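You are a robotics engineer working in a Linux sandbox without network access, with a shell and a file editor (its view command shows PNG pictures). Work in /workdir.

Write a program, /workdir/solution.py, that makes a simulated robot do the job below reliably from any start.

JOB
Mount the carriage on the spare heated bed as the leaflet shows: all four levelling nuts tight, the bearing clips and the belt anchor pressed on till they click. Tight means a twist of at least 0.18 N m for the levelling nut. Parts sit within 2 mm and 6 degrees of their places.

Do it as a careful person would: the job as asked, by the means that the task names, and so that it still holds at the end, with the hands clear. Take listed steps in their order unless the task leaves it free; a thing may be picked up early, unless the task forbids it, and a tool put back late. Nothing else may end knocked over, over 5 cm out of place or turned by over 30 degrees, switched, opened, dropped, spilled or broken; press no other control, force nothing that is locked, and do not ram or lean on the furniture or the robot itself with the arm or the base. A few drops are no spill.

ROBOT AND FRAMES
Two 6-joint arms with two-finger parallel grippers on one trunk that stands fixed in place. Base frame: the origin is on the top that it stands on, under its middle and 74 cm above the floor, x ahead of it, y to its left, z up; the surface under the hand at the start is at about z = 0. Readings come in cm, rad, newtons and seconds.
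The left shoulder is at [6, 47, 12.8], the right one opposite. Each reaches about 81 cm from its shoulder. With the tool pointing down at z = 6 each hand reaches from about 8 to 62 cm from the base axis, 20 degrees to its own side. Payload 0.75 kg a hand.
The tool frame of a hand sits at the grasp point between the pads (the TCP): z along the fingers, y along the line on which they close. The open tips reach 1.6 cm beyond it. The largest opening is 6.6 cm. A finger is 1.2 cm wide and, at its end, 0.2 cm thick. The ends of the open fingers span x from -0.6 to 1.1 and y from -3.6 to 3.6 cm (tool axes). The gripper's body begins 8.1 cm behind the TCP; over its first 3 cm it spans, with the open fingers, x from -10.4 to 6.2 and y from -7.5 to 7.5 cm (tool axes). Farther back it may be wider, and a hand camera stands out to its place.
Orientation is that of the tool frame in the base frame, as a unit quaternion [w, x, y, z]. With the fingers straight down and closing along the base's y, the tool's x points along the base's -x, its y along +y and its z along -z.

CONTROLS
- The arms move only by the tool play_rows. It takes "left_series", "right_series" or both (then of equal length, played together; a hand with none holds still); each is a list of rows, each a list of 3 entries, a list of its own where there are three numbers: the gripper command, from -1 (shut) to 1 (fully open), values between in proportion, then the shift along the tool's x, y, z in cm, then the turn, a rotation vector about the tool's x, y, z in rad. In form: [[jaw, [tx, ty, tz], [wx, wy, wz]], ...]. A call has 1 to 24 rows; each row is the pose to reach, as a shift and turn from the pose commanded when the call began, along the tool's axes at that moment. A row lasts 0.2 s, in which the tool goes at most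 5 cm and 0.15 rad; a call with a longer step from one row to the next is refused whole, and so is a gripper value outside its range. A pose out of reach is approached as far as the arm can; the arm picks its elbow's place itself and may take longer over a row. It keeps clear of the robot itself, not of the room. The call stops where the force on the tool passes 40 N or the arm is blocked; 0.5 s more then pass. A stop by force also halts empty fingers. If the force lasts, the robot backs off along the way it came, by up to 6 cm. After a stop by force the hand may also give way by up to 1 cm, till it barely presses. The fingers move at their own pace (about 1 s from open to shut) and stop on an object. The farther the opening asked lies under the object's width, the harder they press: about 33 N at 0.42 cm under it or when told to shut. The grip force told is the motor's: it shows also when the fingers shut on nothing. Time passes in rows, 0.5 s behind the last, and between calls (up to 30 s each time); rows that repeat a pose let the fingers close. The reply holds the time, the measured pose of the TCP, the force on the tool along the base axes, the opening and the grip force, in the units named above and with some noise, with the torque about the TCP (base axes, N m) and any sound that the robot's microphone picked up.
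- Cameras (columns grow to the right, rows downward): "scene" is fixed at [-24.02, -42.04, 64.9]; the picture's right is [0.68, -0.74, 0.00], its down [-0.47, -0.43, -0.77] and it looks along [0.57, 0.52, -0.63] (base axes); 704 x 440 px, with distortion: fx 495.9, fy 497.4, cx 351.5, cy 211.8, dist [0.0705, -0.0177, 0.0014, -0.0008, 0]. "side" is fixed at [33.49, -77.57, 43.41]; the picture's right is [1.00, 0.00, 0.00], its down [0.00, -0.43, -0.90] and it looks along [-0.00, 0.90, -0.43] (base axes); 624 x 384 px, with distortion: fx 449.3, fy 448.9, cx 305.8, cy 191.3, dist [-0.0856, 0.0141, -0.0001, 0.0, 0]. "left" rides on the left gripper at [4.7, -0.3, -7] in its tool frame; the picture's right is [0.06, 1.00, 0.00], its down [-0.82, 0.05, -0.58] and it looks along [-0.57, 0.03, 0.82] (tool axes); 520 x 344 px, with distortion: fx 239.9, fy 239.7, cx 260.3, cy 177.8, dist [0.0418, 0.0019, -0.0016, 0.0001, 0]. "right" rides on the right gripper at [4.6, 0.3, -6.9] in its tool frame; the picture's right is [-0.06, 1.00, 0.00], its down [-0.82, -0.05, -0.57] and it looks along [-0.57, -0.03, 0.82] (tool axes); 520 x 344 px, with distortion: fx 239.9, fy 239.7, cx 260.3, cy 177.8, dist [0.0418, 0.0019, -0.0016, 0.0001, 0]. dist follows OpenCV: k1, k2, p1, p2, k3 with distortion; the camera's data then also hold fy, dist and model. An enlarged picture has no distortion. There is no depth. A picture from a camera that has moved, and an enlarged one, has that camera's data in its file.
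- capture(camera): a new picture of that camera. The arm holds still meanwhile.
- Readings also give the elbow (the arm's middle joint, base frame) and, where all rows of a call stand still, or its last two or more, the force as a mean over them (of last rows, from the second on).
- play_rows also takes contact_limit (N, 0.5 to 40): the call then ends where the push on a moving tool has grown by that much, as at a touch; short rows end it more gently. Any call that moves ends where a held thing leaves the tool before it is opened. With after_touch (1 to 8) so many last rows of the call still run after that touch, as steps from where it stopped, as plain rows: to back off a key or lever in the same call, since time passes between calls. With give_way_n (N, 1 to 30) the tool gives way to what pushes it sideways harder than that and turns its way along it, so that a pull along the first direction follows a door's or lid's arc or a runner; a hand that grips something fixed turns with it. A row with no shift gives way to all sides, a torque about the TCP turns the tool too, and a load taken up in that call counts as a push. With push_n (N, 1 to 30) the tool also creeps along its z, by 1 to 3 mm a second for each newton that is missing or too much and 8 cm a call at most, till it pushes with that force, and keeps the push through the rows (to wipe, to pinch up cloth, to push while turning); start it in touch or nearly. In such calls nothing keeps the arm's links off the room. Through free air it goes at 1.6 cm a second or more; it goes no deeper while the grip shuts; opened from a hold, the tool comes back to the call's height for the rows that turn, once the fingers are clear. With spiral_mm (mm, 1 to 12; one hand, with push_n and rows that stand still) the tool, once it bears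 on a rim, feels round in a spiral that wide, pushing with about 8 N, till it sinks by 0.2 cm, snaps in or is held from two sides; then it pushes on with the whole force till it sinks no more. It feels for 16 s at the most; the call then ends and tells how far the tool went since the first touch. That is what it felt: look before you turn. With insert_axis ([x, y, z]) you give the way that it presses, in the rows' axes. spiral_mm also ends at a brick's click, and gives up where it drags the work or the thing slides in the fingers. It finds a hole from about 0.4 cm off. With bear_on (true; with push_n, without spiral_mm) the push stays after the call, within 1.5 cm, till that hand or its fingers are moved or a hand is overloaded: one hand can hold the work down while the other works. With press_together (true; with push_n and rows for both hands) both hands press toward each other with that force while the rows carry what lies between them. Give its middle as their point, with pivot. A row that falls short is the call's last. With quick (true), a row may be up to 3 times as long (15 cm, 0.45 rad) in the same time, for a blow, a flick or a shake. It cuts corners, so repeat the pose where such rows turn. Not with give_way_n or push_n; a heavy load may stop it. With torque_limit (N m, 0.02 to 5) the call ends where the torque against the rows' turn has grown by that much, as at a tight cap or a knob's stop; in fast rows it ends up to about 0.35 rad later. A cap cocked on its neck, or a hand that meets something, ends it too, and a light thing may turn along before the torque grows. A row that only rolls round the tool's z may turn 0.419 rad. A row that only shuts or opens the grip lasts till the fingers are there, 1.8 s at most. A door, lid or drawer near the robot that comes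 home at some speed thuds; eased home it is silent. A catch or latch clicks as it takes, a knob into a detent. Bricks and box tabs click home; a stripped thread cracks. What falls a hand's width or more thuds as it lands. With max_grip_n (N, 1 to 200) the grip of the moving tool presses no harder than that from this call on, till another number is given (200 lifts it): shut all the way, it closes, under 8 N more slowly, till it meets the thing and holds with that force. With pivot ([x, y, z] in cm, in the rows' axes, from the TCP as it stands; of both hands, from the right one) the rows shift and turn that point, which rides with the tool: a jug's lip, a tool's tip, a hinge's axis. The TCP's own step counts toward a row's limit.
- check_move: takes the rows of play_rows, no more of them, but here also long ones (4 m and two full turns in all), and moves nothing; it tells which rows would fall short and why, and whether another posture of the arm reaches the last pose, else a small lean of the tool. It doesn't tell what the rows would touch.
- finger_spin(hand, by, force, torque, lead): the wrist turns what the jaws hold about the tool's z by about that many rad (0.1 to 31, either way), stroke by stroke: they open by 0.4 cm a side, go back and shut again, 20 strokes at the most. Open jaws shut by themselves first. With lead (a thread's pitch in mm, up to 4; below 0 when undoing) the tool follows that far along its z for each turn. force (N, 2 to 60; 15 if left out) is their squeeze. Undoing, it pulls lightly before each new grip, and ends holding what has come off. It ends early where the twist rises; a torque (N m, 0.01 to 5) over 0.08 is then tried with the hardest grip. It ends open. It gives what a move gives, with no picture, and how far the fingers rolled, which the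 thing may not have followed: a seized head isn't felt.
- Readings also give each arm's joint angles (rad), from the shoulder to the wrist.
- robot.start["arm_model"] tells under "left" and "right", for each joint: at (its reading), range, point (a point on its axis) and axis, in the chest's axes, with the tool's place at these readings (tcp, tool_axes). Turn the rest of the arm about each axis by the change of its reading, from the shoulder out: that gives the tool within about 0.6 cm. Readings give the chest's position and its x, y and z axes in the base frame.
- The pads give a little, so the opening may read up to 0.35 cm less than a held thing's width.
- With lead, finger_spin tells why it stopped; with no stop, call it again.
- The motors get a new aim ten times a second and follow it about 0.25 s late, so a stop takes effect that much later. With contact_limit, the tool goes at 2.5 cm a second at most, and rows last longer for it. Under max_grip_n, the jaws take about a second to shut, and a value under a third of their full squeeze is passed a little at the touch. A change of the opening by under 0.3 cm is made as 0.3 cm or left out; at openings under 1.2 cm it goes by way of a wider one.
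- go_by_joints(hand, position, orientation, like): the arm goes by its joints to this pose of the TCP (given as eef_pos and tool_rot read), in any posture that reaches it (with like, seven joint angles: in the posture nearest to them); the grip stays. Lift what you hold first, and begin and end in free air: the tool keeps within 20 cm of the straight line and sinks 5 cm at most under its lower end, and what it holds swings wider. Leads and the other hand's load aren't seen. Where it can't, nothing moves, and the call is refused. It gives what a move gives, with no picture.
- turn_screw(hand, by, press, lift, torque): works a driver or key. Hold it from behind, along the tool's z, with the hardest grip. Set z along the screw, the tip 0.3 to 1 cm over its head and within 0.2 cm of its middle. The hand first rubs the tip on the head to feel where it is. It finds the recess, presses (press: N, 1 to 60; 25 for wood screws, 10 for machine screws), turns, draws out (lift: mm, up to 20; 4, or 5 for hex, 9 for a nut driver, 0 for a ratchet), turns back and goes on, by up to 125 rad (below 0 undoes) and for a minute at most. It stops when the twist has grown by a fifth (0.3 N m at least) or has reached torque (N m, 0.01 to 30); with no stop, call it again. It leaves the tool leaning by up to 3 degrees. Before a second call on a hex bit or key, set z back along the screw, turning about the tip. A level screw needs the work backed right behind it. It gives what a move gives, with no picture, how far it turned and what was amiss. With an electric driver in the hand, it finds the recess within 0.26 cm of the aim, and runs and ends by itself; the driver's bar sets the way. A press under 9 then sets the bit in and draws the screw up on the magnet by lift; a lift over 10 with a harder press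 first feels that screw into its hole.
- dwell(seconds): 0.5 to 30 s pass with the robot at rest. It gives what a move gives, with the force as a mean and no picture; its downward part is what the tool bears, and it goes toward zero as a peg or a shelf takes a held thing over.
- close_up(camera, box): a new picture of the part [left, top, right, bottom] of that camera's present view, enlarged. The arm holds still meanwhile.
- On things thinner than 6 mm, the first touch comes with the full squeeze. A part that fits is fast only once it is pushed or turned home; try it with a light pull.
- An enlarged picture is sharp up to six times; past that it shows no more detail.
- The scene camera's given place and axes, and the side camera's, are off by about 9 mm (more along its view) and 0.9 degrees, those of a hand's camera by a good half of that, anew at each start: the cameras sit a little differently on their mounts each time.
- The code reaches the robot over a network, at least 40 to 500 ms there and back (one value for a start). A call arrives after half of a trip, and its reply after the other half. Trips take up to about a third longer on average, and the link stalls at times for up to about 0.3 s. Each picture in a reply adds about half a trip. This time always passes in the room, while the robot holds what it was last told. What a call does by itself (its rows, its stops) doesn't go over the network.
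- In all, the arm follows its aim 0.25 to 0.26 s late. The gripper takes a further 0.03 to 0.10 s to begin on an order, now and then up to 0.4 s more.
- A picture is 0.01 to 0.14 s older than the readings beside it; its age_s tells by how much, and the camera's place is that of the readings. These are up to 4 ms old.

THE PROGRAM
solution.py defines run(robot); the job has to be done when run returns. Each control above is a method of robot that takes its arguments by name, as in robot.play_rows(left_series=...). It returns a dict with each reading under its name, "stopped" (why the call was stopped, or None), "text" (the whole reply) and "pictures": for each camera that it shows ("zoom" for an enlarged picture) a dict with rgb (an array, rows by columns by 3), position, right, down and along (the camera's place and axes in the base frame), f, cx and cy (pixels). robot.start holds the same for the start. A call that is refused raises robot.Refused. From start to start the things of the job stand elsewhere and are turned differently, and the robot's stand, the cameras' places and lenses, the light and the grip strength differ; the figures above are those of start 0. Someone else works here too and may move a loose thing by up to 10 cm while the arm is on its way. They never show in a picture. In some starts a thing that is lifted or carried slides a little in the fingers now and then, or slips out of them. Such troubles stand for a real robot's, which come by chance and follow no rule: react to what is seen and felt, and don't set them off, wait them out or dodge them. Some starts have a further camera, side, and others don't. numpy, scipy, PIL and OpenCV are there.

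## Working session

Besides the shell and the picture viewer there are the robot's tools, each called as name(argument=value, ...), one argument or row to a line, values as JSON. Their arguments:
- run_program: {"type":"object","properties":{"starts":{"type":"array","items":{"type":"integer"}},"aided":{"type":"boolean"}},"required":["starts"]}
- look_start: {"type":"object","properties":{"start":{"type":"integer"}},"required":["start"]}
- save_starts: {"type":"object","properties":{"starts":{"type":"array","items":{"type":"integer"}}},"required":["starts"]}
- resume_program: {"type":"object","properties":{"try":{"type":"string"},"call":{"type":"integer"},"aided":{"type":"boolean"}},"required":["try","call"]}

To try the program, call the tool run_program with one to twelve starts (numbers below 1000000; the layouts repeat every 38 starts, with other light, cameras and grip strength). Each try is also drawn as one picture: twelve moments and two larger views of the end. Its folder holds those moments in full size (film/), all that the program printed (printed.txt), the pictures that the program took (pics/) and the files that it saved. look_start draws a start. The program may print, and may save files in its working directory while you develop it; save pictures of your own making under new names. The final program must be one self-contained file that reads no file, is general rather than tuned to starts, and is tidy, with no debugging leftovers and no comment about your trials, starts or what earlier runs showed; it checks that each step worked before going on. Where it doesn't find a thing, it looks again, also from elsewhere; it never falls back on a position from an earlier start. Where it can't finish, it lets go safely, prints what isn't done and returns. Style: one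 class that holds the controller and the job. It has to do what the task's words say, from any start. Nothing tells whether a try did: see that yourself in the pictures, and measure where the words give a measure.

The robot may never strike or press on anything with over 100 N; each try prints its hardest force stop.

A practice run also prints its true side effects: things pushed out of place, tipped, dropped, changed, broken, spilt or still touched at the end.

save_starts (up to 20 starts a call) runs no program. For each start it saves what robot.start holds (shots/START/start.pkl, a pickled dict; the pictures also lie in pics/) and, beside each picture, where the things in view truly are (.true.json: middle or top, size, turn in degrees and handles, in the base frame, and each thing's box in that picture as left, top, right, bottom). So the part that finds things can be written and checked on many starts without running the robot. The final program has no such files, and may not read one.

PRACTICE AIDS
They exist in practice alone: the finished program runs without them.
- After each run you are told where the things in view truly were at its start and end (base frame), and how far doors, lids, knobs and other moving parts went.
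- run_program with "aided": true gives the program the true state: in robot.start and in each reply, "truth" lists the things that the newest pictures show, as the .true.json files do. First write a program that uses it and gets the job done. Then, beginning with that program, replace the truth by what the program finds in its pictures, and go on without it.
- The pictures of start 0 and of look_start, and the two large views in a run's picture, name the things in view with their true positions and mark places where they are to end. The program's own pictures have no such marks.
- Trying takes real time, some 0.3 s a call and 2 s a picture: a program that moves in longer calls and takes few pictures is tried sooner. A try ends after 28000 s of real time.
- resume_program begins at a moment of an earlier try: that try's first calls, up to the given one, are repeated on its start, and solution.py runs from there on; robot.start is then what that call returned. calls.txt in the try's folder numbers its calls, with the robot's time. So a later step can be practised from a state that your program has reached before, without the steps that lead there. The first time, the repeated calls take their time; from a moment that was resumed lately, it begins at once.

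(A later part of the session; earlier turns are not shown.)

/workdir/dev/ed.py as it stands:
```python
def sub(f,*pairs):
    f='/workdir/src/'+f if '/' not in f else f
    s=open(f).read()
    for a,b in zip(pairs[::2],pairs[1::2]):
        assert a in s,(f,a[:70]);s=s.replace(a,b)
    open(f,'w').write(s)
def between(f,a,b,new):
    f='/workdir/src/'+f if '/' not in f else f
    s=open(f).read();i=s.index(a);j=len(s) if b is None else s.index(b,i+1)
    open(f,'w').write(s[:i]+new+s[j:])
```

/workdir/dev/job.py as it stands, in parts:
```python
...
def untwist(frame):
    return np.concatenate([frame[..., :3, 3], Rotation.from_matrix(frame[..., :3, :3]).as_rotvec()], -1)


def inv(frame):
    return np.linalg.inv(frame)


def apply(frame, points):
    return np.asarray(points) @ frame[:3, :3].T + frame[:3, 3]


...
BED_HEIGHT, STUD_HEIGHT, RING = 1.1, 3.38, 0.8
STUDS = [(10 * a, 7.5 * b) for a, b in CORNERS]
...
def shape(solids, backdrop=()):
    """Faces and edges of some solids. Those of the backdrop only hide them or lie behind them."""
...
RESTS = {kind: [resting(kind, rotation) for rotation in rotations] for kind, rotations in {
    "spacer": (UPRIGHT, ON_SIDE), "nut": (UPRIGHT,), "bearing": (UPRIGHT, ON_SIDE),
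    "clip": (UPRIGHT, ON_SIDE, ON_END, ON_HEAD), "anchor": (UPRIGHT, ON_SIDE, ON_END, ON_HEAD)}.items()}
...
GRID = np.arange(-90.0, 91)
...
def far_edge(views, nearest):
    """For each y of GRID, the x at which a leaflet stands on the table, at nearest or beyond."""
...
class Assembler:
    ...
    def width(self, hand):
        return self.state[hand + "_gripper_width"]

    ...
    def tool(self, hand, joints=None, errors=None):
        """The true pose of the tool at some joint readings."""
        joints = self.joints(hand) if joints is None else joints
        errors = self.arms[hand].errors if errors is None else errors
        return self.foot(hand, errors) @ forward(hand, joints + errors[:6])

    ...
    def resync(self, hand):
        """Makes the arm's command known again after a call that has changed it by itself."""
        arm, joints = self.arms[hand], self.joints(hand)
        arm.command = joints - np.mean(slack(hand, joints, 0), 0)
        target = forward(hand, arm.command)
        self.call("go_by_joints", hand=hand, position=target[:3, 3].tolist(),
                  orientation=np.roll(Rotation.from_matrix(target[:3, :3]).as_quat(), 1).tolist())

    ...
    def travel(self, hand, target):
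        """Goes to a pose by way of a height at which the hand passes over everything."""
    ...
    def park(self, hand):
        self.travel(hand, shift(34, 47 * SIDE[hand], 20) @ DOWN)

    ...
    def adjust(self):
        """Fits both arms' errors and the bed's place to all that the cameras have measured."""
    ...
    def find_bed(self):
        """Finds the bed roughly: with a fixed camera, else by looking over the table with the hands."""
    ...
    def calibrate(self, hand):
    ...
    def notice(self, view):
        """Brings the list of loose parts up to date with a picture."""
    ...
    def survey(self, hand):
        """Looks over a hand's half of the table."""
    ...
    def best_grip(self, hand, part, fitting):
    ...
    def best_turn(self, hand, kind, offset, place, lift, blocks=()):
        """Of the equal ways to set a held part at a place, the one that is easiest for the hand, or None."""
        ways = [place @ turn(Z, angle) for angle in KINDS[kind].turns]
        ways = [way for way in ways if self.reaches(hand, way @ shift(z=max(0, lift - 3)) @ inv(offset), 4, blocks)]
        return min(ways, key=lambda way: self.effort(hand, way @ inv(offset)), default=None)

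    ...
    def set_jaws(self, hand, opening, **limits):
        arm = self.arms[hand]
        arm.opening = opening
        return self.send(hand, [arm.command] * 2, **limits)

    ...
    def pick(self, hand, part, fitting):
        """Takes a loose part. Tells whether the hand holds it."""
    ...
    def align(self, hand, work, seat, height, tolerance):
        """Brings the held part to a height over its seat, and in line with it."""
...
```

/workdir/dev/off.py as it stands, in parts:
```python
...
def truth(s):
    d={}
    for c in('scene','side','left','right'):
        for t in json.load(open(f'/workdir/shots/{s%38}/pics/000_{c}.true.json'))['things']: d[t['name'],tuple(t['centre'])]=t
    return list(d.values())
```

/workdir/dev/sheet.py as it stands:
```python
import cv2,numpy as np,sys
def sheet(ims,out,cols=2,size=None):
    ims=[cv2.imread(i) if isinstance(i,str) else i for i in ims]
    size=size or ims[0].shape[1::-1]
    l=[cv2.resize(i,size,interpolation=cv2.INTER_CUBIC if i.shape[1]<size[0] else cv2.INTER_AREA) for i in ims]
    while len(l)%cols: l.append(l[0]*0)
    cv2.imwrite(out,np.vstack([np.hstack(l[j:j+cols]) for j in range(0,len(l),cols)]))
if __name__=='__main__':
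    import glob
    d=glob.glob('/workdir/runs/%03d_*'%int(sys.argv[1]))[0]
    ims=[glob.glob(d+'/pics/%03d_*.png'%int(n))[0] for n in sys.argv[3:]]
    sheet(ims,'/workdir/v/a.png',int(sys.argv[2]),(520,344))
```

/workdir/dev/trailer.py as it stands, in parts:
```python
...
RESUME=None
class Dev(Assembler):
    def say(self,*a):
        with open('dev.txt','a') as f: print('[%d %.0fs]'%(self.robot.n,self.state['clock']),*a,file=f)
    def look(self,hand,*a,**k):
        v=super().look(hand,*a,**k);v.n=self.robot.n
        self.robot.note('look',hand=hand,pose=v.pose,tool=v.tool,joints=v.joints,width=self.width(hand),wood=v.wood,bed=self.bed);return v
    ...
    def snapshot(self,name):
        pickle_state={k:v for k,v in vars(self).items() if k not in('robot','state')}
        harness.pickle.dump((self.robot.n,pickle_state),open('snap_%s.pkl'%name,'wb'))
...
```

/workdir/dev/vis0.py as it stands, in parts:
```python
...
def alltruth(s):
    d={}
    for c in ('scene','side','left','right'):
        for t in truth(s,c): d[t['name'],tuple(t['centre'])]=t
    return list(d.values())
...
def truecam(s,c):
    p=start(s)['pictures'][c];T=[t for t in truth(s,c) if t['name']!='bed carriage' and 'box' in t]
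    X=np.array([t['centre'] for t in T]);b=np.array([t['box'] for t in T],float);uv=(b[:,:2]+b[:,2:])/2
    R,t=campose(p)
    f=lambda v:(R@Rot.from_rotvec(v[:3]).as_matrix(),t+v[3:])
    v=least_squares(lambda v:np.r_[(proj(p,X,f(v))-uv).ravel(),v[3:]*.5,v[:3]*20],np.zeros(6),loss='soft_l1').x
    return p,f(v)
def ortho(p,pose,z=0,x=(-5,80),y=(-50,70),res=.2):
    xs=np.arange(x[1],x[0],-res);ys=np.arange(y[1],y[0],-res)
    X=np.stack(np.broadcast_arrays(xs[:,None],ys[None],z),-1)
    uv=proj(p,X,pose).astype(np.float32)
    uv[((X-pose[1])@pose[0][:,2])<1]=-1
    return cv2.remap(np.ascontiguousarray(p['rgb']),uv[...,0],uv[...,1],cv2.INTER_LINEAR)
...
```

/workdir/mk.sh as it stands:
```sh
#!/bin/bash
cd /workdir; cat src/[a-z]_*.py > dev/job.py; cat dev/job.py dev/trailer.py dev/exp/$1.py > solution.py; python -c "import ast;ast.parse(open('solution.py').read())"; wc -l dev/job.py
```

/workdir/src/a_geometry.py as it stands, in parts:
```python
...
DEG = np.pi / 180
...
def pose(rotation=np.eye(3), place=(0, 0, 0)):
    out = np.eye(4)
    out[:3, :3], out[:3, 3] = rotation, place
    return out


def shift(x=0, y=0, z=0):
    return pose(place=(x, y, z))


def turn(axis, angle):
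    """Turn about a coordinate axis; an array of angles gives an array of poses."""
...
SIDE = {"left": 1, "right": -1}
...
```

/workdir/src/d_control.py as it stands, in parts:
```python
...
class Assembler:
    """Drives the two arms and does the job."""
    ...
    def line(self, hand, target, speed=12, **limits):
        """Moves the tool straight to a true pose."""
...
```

```bash
cd /workdir; cat dev/plan.py dev/harness.py; ls start0/pics shots/0/pics; cat shots/0/pics/000_scene.true.json | head -c 2500; nproc
```

```text
from off import *
beds=pickle.load(open('dev/beds.pkl','rb'))
print(type(beds),beds[0] if not isinstance(beds,dict) else list(beds.items())[:2])
import pickle, time, numpy as np
class Logged:
    def __init__(s,robot):
        s._r=robot;s.start=robot.start;s.Refused=robot.Refused;s.log=[];s.n=0;s.t0=time.time()
    def __getattr__(s,name):
        f=getattr(s._r,name)
        def g(**kw):
            try: r=f(**kw)
            except s.Refused as e:
                s.n+=1;s.log.append(dict(n=s.n,name=name,kw=kw,refused=str(e)));raise
            s.n+=1
            rr={k:v for k,v in r.items() if k!='pictures'}
            rr['pictures']={c:{k:v for k,v in p.items() if k!='rgb'} for c,p in r.get('pictures',{}).items()}
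            s.log.append(dict(n=s.n,name=name,kw=kw,r=rr,t=time.time()-s.t0));return r
        return g
    def note(s,tag,**kw): s.log.append(dict(n=s.n,name='note',tag=tag,**kw))
    def save(s): pickle.dump(s.log,open('log.pkl','wb'))
shots/0/pics:
000_left.json
000_left.png
000_left.true.json
000_right.json
000_right.png
000_right.true.json
000_scene.json
000_scene.png
000_scene.true.json
000_side.json
000_side.png
000_side.true.json

start0/pics:
000_left.json
000_left.png
000_right.json
000_right.png
000_scene.json
000_scene.png
000_side.json
000_side.png
{"time_s": 0.0, "things": [{"name": "bed carriage", "centre": [35.9, 36.7, 1.9], "size": [22.2, 17.2, 1.3], "yaw": 180.0, "tilt": 0, "foot_top_z": [1.2, 2.5], "box": [207, 130, 331, 200]}, {"name": "silicone spacer", "centre": [19.2, -1.1, 0.9], "size": [1.6, 1.6, 1.8], "yaw": 89.0, "tilt": 0, "foot_top_z": [0.0, 1.8], "box": [333, 281, 343, 294]}, {"name": "linear bearing", "centre": [22.8, -21.1, 0.7], "size": [1.5, 2.4, 1.5], "yaw": 86.0, "tilt": 0, "foot_top_z": [0.0, 1.5], "box": [439, 334, 456, 351]}, {"name": "silicone spacer", "centre": [45.9, -17.6, 0.9], "size": [1.6, 1.6, 1.8], "yaw": 175.0, "tilt": 0, "foot_top_z": [0.0, 1.8], "box": [498, 248, 509, 261]}, {"name": "linear bearing", "centre": [41.6, -12.2, 0.7], "size": [1.5, 2.4, 1.5], "yaw": 26.0, "tilt": 0, "foot_top_z": [0.0, 1.5], "box": [458, 248, 472, 259]}, {"name": "silicone spacer", "centre": [8.8, -14.0, 0.9], "size": [1.6, 1.6, 1.8], "yaw": -115.0, "tilt": 0, "foot_top_z": [0.0, 1.8], "box": [347, 364, 358, 381]}, {"name": "linear bearing", "centre": [48.3, 18.5, 0.7], "size": [1.5, 2.4, 1.5], "yaw": -29.0, "tilt": 0, "foot_top_z": [0.0, 1.5], "box": [360, 168, 370, 178]}, {"name": "silicone spacer", "centre": [23.2, -14.0, 0.9], "size": [1.6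, 1.6, 1.8], "yaw": -141.0, "tilt": 0, "foot_top_z": [0.0, 1.8], "box": [406, 307, 418, 322]}, {"name": "linear bearing", "centre": [55.9, -11.7, 0.7], "size": [1.5, 2.4, 1.5], "yaw": 67.0, "tilt": 0, "foot_top_z": [0.0, 1.5], "box": [494, 211, 509, 221]}, {"name": "levelling nut", "centre": [48.4, 0.2, 0.5], "size": [3.4, 3.4, 1.0], "yaw": -101.0, "tilt": 0, "foot_top_z": [0.0, 1.0], "box": [423, 202, 440, 216]}, {"name": "levelling nut", "centre": [21.1, -31.1, 0.5], "size": [3.4, 3.4, 1.0], "yaw": 8.0, "tilt": 0, "foot_top_z": [0.0, 1.0], "box": [487, 379, 514, 405]}, {"name": "levelling nut", "centre": [54.4, -17.6, 0.5], "size": [3.4, 3.4, 1.0], "yaw": 127.0, "tilt": 0, "foot_top_z": [0.0, 1.0], "box": [515, 227, 535, 242]}, {"name": "levelling nut", "centre": [46.4, -23.8, 0.5], "size": [3.4, 3.4, 1.0], "yaw": -53.0, "tilt": 0, "foot_top_z": [0.0, 1.0], "box": [525, 263, 546, 281]}, {"name": "bearing clip", "centre": [17.3, 3.2, 1.0], "size": [2.9, 1.6, 1.9], "yaw": -65.0, "tilt": 0, "foot_top_z": [0.0, 1.9], "box": [303, 272, 322, 289]}, {"name": "bearing clip", "centre": [22.3, -7.3, 1.0], "size": [2.9, 1.6, 1.9], "yaw": -76.0, "tilt": 0, "foot_top_z": [0.0, 1.9], "box": [368, 286, 388, 306]}, {"name": "bearing clip", "centre": [19.1, -12
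```

View /workdir/start0/pics/000_scene.png

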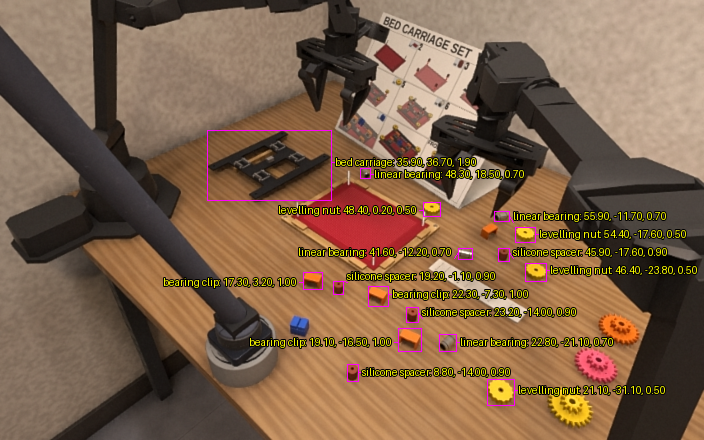

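```bash
cd /workdir; ./mk.sh e2; cat > dev/plan.py <<'E'
from off import *
beds=pickle.load(open('dev/beds.pkl','rb'))
NAME={'silicone spacer':'spacer','linear bearing':'bearing','levelling nut':'nut','bearing clip':'clip','belt anchor':'anchor'}
class R: start={'pictures':{}}
def job(s):
    j=Assembler(R);x,y,yaw=beds[s][:3];j.bed=shift(x,y,1.1)@turn(Z,np.pi/2);j.far_edge[:]=x+19
    j.far_edge[GRID<y-22]=80;j.far_edge[GRID>y+24]=80
    for t in truth(s):
        p=shift(*t['centre'][:2],0)@turn(Z,t['yaw']*DEG)
        if t['name'] in NAME:
            k=NAME[t['name']];j.parts.append(Record(kind=k,rest=RESTS[k][0],pose=p if not RESTS[k][0].round else shift(*p[:3,3])))
        elif t['name']=='bed carriage': j.carriage=Record(kind='carriage',pose=shift(z=t['centre'][2]-.25)@p)
    return j
if __name__=='__main__':
  for s in range(38):
    j=job(s);out=[]
    for p in j.parts:
        g={h:j.best_grip(h,p,True) for h in SIDE}
        if not any(g.values()):
            g={h:j.best_grip(h,p,False) for h in SIDE}
            out.append('%s(%.0f,%.0f):%s'%(p.kind,*p.pose[:2,3],'/'.join('%s%.1f'%(h[0],v.cost) for h,v in g.items() if v) or 'NONE'))
        elif not g['right']: out.append('L-'+p.kind[0])
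    print(s,np.round(beds[s][:2],1),' '.join(out),flush=True)
E
cd dev; time python plan.py
```

```text
1144 dev/job.py
0 [34.9  8.4] L-b bearing(56,-12):NONE nut(48,0):l2.7/r2.6
1 [29.7 13.3] clip(46,-1):l3.9/r1.6
2 [29.7 13.3] L-b nut(47,5):l1.7/r4.1 clip(9,6):l1.4/r1.3
3 [35.   8.2] L-b nut(50,5):l1.5/r3.7 L-n nut(50,-7):l4.3/r1.5 clip(62,-14):NONE
4 [34.9  8.5] bearing(52,1):l3.4 L-n clip(65,-19):r3.8 L-c
5 [29.7 18.3] nut(61,-10):r3.1 L-n L-c
6 [34.7  8.3] L-s L-b L-n clip(48,2):l2.5/r2.5
7 [34.9  8.4] L-b L-n nut(50,-1):l2.6/r2.6
8 [29.8 18.1] L-s L-b L-b nut(50,-4):r3.1 L-c
9 [34.7  8.3] nut(53,-14):r1.7 clip(48,4):l1.0/r3.4 clip(54,10):NONE
10 [34.7  8.3] L-s L-b nut(52,1):l3.8/r4.1 clip(64,-25):r2.3
11 [30.  13.2] bearing(48,-5):r4.9 L-b L-n
12 [29.8 18.4] bearing(42,14):l1.5 L-b L-n clip(4,-9):l2.9/r2.8 clip(18,7):l1.2/r1.3 clip(53,-4):NONE
13 [34.7  8.3] L-s L-b bearing(47,-2):r2.8 bearing(47,3):r3.3 bearing(56,-16):r3.1 nut(51,9):l1.7/r5.0 clip(53,-4):r6.0
14 [34.9  8.4] nut(52,16):l1.7 nut(51,8):l1.7/r4.7 clip(52,-11):r1.6
15 [34.8  8.3] L-s bearing(59,-17):r2.6 nut(50,-7):l4.4/r1.5 nut(52,-0):l3.9/r3.8 nut(52,8):l1.7/r5.1 L-c
16 [34.7  8.4] L-s bearing(52,11):l2.5 nut(52,17):l1.7
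17 [29.8 13.3] spacer(49,-1):NONE L-b L-n clip(47,22):l2.6 clip(59,-13):r4.9
18 [34.7  8.1] L-b bearing(60,-13):NONE nut(52,1):l3.2/r4.1 clip(54,-17):r2.6
19 [34.6  8.5] bearing(53,-8):NONE L-b nut(51,0):l2.6/r2.6
20 [34.8  8.4] bearing(52,11):l2.5 nut(51,5):l1.9/r3.9 L-c clip(52,-12):r2.6
21 [34.7 18.5] bearing(6,6):l2.6/r2.3 nut(52,12):l1.7 nut(53,2):l3.7/r4.1 L-n nut(7,-8):l1.4/r1.5 L-c clip(61,-14):r3.0 clip(47,-2):l3.8/r1.4
22 [35.1  8.5] L-s bearing(51,10):l2.0 bearing(51,1):l2.1/r3.5 clip(67,-17):NONE
23 [35.   8.2] L-s L-b spacer(55,-0):NONE L-n
24 [34.9  8.3] nut(63,-26):r1.5 clip(50,2):l2.3/r4.4 L-c
25 [35.2  8.4] L-s clip(54,3):NONE clip(49,-5):l3.5/r2.1
26 [34.6  8.4] bearing(54,7):NONE nut(57,-12):NONE L-c clip(52,-4):l5.0
27 [34.8  8.2] nut(56,-12):NONE nut(50,-7):l4.0/r1.5
28 [29.7 13.2] L-b bearing(48,4):l3.4 L-c clip(55,-15):r1.6
29 [35.  17.9] bearing(56,-13):r2.0 bearing(8,1):l3.5/r3.4 L-s nut(51,16):l1.7 nut(50,5):l1.8/r3.6 clip(62,-11):r4.2
30 [29.9 18.4] bearing(57,-5):NONE L-n nut(44,-2):l1.9/r1.5 L-n L-c clip(47,9):l1.5
31 [34.8  8.4] L-b nut(53,19):l4.3 clip(33,-6):l2.4/r1.0 clip(54,-10):NONE
32 [34.7  8.3] bearing(51,16):l2.5 nut(60,-23):r1.5 clip(50,7):l1.5 clip(9,-1):l2.3/r2.2
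33 [34.6  8.6] nut(52,-14):r1.7 nut(51,-5):l3.8/r1.8 nut(51,2):l2.6/r3.9 L-n L-c L-c
34 [34.9  8.2] bearing(52,11):l3.8 bearing(51,-10):r2.2 nut(50,5):l1.5/r3.7 nut(50,-4):l3.7/r1.5 L-c
35 [34.7  8.3] bearing(61,-14):NONE L-n nut(55,-16):r2.6
36 [35.   8.3] L-n nut(52,4):l2.2/r3.9 clip(48,-3):r2.1
37 [34.8  8.4] L-b bearing(48,1):l3.7 nut(54,-11):r4.1 L-n clip(54,-18):r2.0 clip(61,-25):r1.3
real	0m15.679s
user	0m14.384s
sys	0m0.114s
```

```bash
cd /workdir; cat dev/vis0.py; cat dev/sheet.py; ls shots | wc -l
```

```text
import sys; sys.path.insert(0,'/workdir/dev')
from base import *
import json,glob
from scipy.optimize import least_squares
def campose(p): return np.array([p['right'],p['down'],p['along']],float).T, np.array(p['position'],float)
def projc(p,Xc):
    x=Xc[...,0]/Xc[...,2];y=Xc[...,1]/Xc[...,2]
    if p.get('dist') is not None:
        k1,k2,p1,p2,k3=p['dist'];r=x*x+y*y;g=1+r*(k1+r*(k2+r*k3))
        x,y=x*g+2*p1*x*y+p2*(r+2*x*x),y*g+p1*(r+2*y*y)+2*p2*x*y
    return np.stack([p['f']*x+p['cx'],p.get('fy',p['f'])*y+p['cy']],-1)
def proj(p,X,pose=None):
    R,t=pose or campose(p); return projc(p,(X-t)@R)
def truth(s,c): return json.load(open(f'/workdir/shots/{s}/pics/000_{c}.true.json'))['things']
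def alltruth(s):
    d={}
    for c in ('scene','side','left','right'):
        for t in truth(s,c): d[t['name'],tuple(t['centre'])]=t
    return list(d.values())
def start(s): return pickle.load(open(f'/workdir/shots/{s}/start.pkl','rb'))
def truecam(s,c):
    p=start(s)['pictures'][c];T=[t for t in truth(s,c) if t['name']!='bed carriage' and 'box' in t]
    X=np.array([t['centre'] for t in T]);b=np.array([t['box'] for t in T],float);uv=(b[:,:2]+b[:,2:])/2
    R,t=campose(p)
    f=lambda v:(R@Rot.from_rotvec(v[:3]).as_matrix(),t+v[3:])
    v=least_squares(lambda v:np.r_[(proj(p,X,f(v))-uv).ravel(),v[3:]*.5,v[:3]*20],np.zeros(6),loss='soft_l1').x
    return p,f(v)
def ortho(p,pose,z=0,x=(-5,80),y=(-50,70),res=.2):
    xs=np.arange(x[1],x[0],-res);ys=np.arange(y[1],y[0],-res)
    X=np.stack(np.broadcast_arrays(xs[:,None],ys[None],z),-1)
    uv=proj(p,X,pose).astype(np.float32)
    uv[((X-pose[1])@pose[0][:,2])<1]=-1
    return cv2.remap(np.ascontiguousarray(p['rgb']),uv[...,0],uv[...,1],cv2.INTER_LINEAR)
def K(p): return np.array([[p['f'],0,p['cx']],[0,p.get('fy',p['f']),p['cy']],[0,0,1]])
def back(p,pose,uv,z):
    n=cv2.undistortPoints(np.array(uv,float)[:,None],K(p),p.get('dist'))[:,0];d=np.c_[n,np.ones(len(n))]@pose[0].T
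    return pose[1]+d*((z-pose[1][2])/d[:,2])[:,None]
def runlog(n): return pickle.load(open(glob.glob('/workdir/runs/%03d_*/log.pkl'%n)[0],'rb'))
def runpics(n): return [list(r['pictures'].values())[0] for n,k,r in runlog(n) if n in('capture','close_up')]
import cv2,numpy as np,sys
def sheet(ims,out,cols=2,size=None):
    ims=[cv2.imread(i) if isinstance(i,str) else i for i in ims]
    size=size or ims[0].shape[1::-1]
    l=[cv2.resize(i,size,interpolation=cv2.INTER_CUBIC if i.shape[1]<size[0] else cv2.INTER_AREA) for i in ims]
    while len(l)%cols: l.append(l[0]*0)
    cv2.imwrite(out,np.vstack([np.hstack(l[j:j+cols]) for j in range(0,len(l),cols)]))
if __name__=='__main__':
    import glob
    d=glob.glob('/workdir/runs/%03d_*'%int(sys.argv[1]))[0]
    ims=[glob.glob(d+'/pics/%03d_*.png'%int(n))[0] for n in sys.argv[3:]]
    sheet(ims,'/workdir/v/a.png',int(sys.argv[2]),(520,344))
38
```

```bash
cd /workdir/dev; cat > t5.py <<'E'
import vis0 as V, numpy as np, cv2
from sheet import sheet
ims=[]
for s in (0,9,13,17,22,25,26,30):
    p,ps=V.truecam(s,'scene')
    im=V.ortho(p,ps,x=(35,75),y=(-35,35),res=.12)[...,::-1].copy()
    for x in range(40,75,5):
        r=int((75-x)/.12);cv2.line(im,(0,r),(im.shape[1],r),(255,0,0),1);cv2.putText(im,str(x),(0,r),0,.4,(0,0,0))
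    for y in range(-30,35,10):
        c=int((35-y)/.12);cv2.line(im,(c,0),(c,im.shape[0]),(255,0,0),1);cv2.putText(im,str(y),(c,im.shape[0]-3),0,.4,(0,0,0))
    for t in V.alltruth(s): cv2.circle(im,(int((35-t['centre'][1])/.12),int((75-t['centre'][0])/.12)),4,(0,255,0),1)
    cv2.putText(im,str(s),(20,20),0,.7,(0,0,255),2);ims.append(im)
sheet(ims,'/workdir/v/a.png',2)
E
python t5.py
```

```text
(no output)
```

View /workdir/v/a.png

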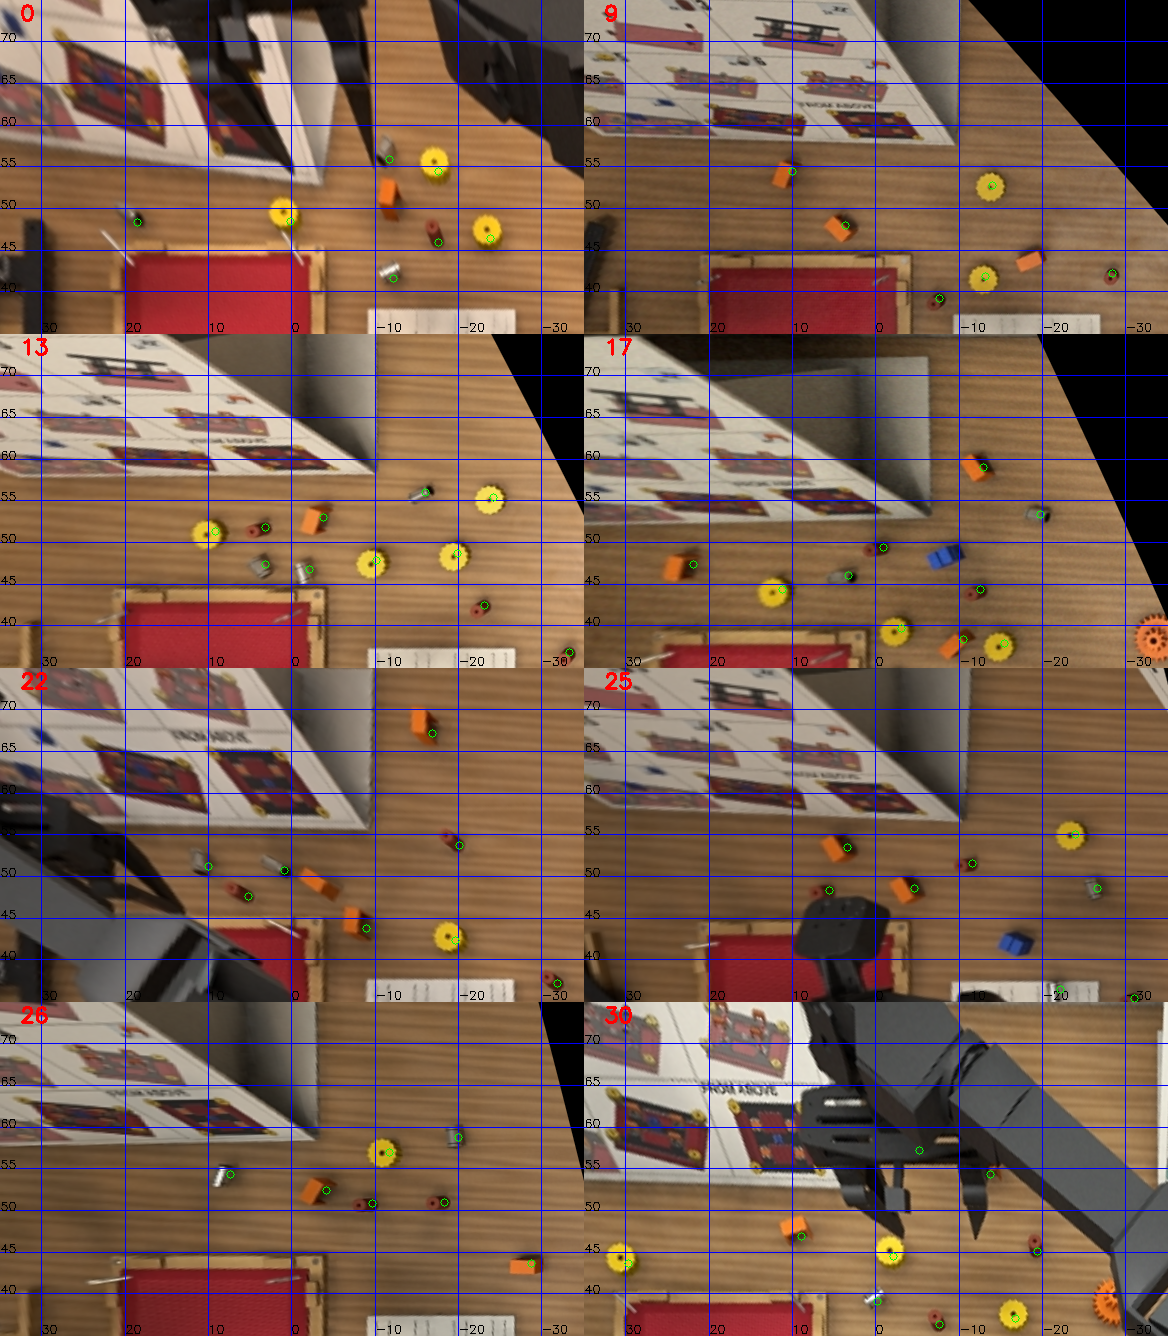

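```bash
cd /workdir/dev; python - <<'E'
from ed import *
sub('/workdir/dev/plan.py',"j.far_edge[:]=x+19\n    j.far_edge[GRID<y-22]=80;j.far_edge[GRID>y+24]=80","j.far_edge[:]=x+22\n    j.far_edge[GRID<y-19]=80;j.far_edge[GRID>y+30]=80",
"    return j\n","""    for p in j.parts:
        if p.pose[0,3]>x+19.5 and p.pose[1,3]<y-8: j.far_edge[GRID<p.pose[1,3]+5]=80
    return j
""")
E
python plan.py
```

```text
0 [34.9  8.4] L-b nut(48,0):l2.7/r2.6
1 [29.7 13.3] clip(46,-1):l3.2/r1.6
2 [29.7 13.3] L-b L-n clip(9,6):l1.4/r1.3
3 [35.   8.2] L-b nut(50,5):l1.4/r3.7 L-n nut(50,-7):l4.3/r1.5 clip(62,-14):r2.6
4 [34.9  8.5] bearing(52,1):l2.6/r4.2 L-n clip(65,-19):r3.8 L-c
5 [29.7 18.3] nut(61,-10):r3.1 L-n L-c
6 [34.7  8.3] L-s L-b L-n clip(48,2):l2.5/r2.5
7 [34.9  8.4] L-b L-n nut(50,-1):l2.6/r2.6
8 [29.8 18.1] L-s L-b L-b nut(50,-4):l3.7/r1.9 L-c
9 [34.7  8.3] clip(48,4):l1.0/r3.4 clip(54,10):l2.6
10 [34.7  8.3] L-s L-b nut(52,1):l2.6/r3.6 clip(64,-25):r2.3
11 [30.  13.2] bearing(48,-5):l3.1/r2.1 L-b L-n
12 [29.8 18.4] bearing(42,14):l1.2 L-b L-n clip(4,-9):l2.9/r2.8 clip(18,7):l1.2/r1.3 clip(53,-4):r3.2
13 [34.7  8.3] L-s L-b bearing(47,-2):r2.8 bearing(47,3):r3.3 bearing(56,-16):r2.0 nut(51,9):l1.5/r5.0 clip(53,-4):r2.2
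14 [34.9  8.4] L-n nut(51,8):l1.5/r4.7
15 [34.8  8.3] L-s nut(50,-7):l4.4/r1.5 nut(52,-0):l2.7/r2.6 nut(52,8):l1.5/r4.9 L-c
16 [34.7  8.4] L-s L-b L-n
17 [29.8 13.3] L-b L-n L-c clip(59,-13):r3.0
18 [34.7  8.1] L-b bearing(60,-13):r3.2 nut(52,1):l2.6/r3.6
19 [34.6  8.5] bearing(53,-8):l5.6/r2.1 L-b nut(51,0):l2.6/r2.6
20 [34.8  8.4] L-b nut(51,5):l1.5/r3.9 L-c clip(52,-12):r1.1
21 [34.7 18.5] bearing(6,6):l2.6/r2.3 L-n nut(53,2):l2.6/r3.6 L-n nut(7,-8):l1.4/r1.5 L-c clip(61,-14):r3.0 clip(47,-2):l3.8/r1.4
22 [35.1  8.5] L-s L-b bearing(51,1):l2.1/r3.5 clip(67,-17):NONE
23 [35.   8.2] L-s L-b spacer(55,-0):l3.0/r3.0 L-n
24 [34.9  8.3] nut(63,-26):r1.5 clip(50,2):l2.3/r4.2 L-c
25 [35.2  8.4] L-s clip(54,3):l2.1/r4.8 clip(49,-5):l3.5/r2.1
26 [34.6  8.4] bearing(54,7):l3.0 nut(57,-12):r1.8 L-c clip(52,-4):l4.8/r2.1
27 [34.8  8.2] nut(56,-12):r1.6 nut(50,-7):l4.0/r1.5
28 [29.7 13.2] L-b bearing(48,4):l2.5 L-c clip(55,-15):r1.1
29 [35.  17.9] bearing(56,-13):r2.0 bearing(8,1):l3.5/r3.4 L-s L-n nut(50,5):l1.4/r3.6 clip(62,-11):r4.2
30 [29.9 18.4] bearing(57,-5):r3.1 L-n nut(44,-2):l1.9/r1.5 L-n L-c L-c
31 [34.8  8.4] L-b L-n clip(33,-6):l2.4/r1.0 clip(54,-10):r2.1
32 [34.7  8.3] L-b nut(60,-23):r1.5 clip(50,7):l1.5 clip(9,-1):l2.3/r2.2
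33 [34.6  8.6] nut(51,-5):l3.7/r1.5 nut(51,2):l2.6/r3.6 L-n L-c L-c
34 [34.9  8.2] L-b nut(50,5):l1.4/r3.7 nut(50,-4):l3.7/r1.4 L-c
35 [34.7  8.3] bearing(61,-14):r3.1 L-n
36 [35.   8.3] L-n nut(52,4):l1.8/r3.9 clip(48,-3):r2.1
37 [34.8  8.4] L-b bearing(48,1):l3.2 nut(54,-11):r1.6 L-n clip(54,-18):r1.0 clip(61,-25):r1.3
```

```bash
cd /workdir; cat > src/g_place.py <<'E'

    def height_over(self, hand, place):
        return (inv(place) @ self.tool(hand) @ self.arms[hand].held.offset)[2, 3]

    def lower(self, hand, place, height, speed=4):
        """Moves the held part along its seat's axis. Gives how far above that height it has stayed."""
        held = self.arms[hand].held
        self.line(hand, place @ shift(z=height) @ inv(held.offset), speed=speed)
        self.say('lower', height, untwist(inv(place) @ self.tool(hand) @ held.offset) * [1, 1, 1, 57, 57, 57], self.state[hand + '_wrist_force'], self.width(hand))
        return self.height_over(hand, place) - height

    def let_go(self, hand):
        arm = self.arms[hand]
        self.set_jaws(hand, self.width(hand) + 1)
        arm.held = None
        self.line(hand, shift(z=4) @ self.tool(hand), speed=8)

    def insert(self, hand, seat, entry):
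        """Brings the held part home. Tells whether it has gone all the way."""
        held = self.arms[hand].held
        place = self.best_turn(hand, held.kind, held.offset, self.bed @ seat, entry)
        seat = inv(self.bed) @ place
        self.travel(hand, place @ shift(z=entry + 1.2) @ inv(held.offset))
        work = self.align(hand, self.bed, seat, entry + 1.2, 0.2)
        for _ in range(4):
            work = self.align(hand, work, seat, entry + 0.3, 0.03)
            place = work @ seat
            if self.lower(hand, place, entry - 0.5) < 0.25 and self.lower(hand, place, -0.1) < 0.3:
                return True
            self.lower(hand, place, entry + 0.3)
        return False
E
cat > dev/exp/common.py <<'E'
def setup(j):
    for h in SIDE: j.resync(h);j.park(h)
    j.find_bed();V=[]
    for h in SIDE:
        j.calibrate(h);j.adjust();V+=j.survey(h);j.park(h)
    j.far_edge=far_edge(V,j.bed[0,3]+13)
    for v in V: j.notice(v)
    j.say(j.bed[:3,3],j.far_edge[20:160:5]);j.say([(p.kind,*p.pose[:2,3].round(1).tolist(),round(float(p.share),2)) for p in j.parts])
    j.snapshot('cal')
E
cat > mk.sh <<'E'
#!/bin/bash
cd /workdir; cat src/[a-z]_*.py > dev/job.py; cat dev/job.py dev/trailer.py dev/exp/common.py dev/exp/$1.py > solution.py; python -c "import ast;ast.parse(open('solution.py').read())"; wc -l dev/job.py
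E
cat > dev/exp/e3.py <<'E'
def experiment(j):
    if not RESUME: setup(j)
    h='right'
    for x,y in sorted(STUDS,key=lambda s:apply(j.bed,(*s,0))[1])[:2]:
        p=min([p for p in j.parts if p.kind=='spacer'],key=lambda p:p.pose[1,3])
        ok=j.pick(h,p,True);j.say('pick',ok,p.pose[:3,3],j.width(h))
        if not ok: break
        ok=j.insert(h,shift(x,y),STUD_HEIGHT);j.say('insert',ok)
        j.let_go(h);j.look(h)
E
./mk.sh e3
```

```text
1175 dev/job.py
```

run_program(
  starts=[0],
)

```text
start 0: the program ran to its end; ended at 352 s after 252 calls; force stops 0; side effects: none; picture: runs/009_start0/film.png
truly, at the start (base frame, cm): bed carriage middle [35.9, 36.7, 1.9], turned 180.0 degrees; silicone spacer middle [19.2, -1.1, 0.9], turned 89.0 degrees; linear bearing middle [22.8, -21.1, 0.7], turned 86.0 degrees; silicone spacer middle [45.9, -17.6, 0.9], turned 175.0 degrees; linear bearing middle [41.6, -12.2, 0.7], turned 26.0 degrees; silicone spacer middle [8.8, -14.0, 0.9], turned -115.0 degrees; linear bearing middle [48.3, 18.5, 0.7], turned -29.0 degrees; silicone spacer middle [23.2, -14.0, 0.9], turned -141.0 degrees; linear bearing middle [55.9, -11.7, 0.7], turned 67.0 degrees; levelling nut middle [48.4, 0.2, 0.5], turned -101.0 degrees; levelling nut middle [21.1, -31.1, 0.5], turned 8.0 degrees; levelling nut middle [54.4, -17.6, 0.5], turned 127.0 degrees; levelling nut middle [46.4, -23.8, 0.5], turned -53.0 degrees; bearing clip middle [17.3, 3.2, 1.0], turned -65.0 degrees; bearing clip middle [22.3, -7.3, 1.0], turned -76.0 degrees; bearing clip middle [19.1, -16.5, 1.0], turned -76.0 degrees
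truly, at the end (base frame, cm): bed carriage middle [35.9, 36.7, 1.9], turned 180.0 degrees; silicone spacer middle [19.2, -1.1, 0.9], turned 89.0 degrees; linear bearing middle [22.8, -21.1, 0.7], turned 86.0 degrees; silicone spacer middle [26.5, -2.7, 2.6], turned 152.0 degrees; linear bearing middle [41.6, -12.2, 0.7], turned 26.0 degrees; silicone spacer middle [8.8, -14.0, 0.9], turned -115.0 degrees; linear bearing middle [48.3, 18.5, 0.7], turned -29.0 degrees; silicone spacer middle [42.2, -2.0, 2.6], turned -130.0 degrees; linear bearing middle [55.9, -11.7, 0.7], turned 67.0 degrees; levelling nut middle [48.4, 0.2, 0.5], turned -101.0 degrees; levelling nut middle [21.1, -31.1, 0.5], turned 8.0 degrees; levelling nut middle [54.4, -17.6, 0.5], turned 127.0 degrees; levelling nut middle [46.4, -23.8, 0.5], turned -53.0 degrees; bearing clip middle [17.3, 3.2, 1.0], turned -65.0 degrees; bearing clip middle [22.3, -7.3, 1.0], turned -76.0 degrees; bearing clip middle [19.1, -16.5, 1.0], turned -76.0 degrees
press None stops None
```

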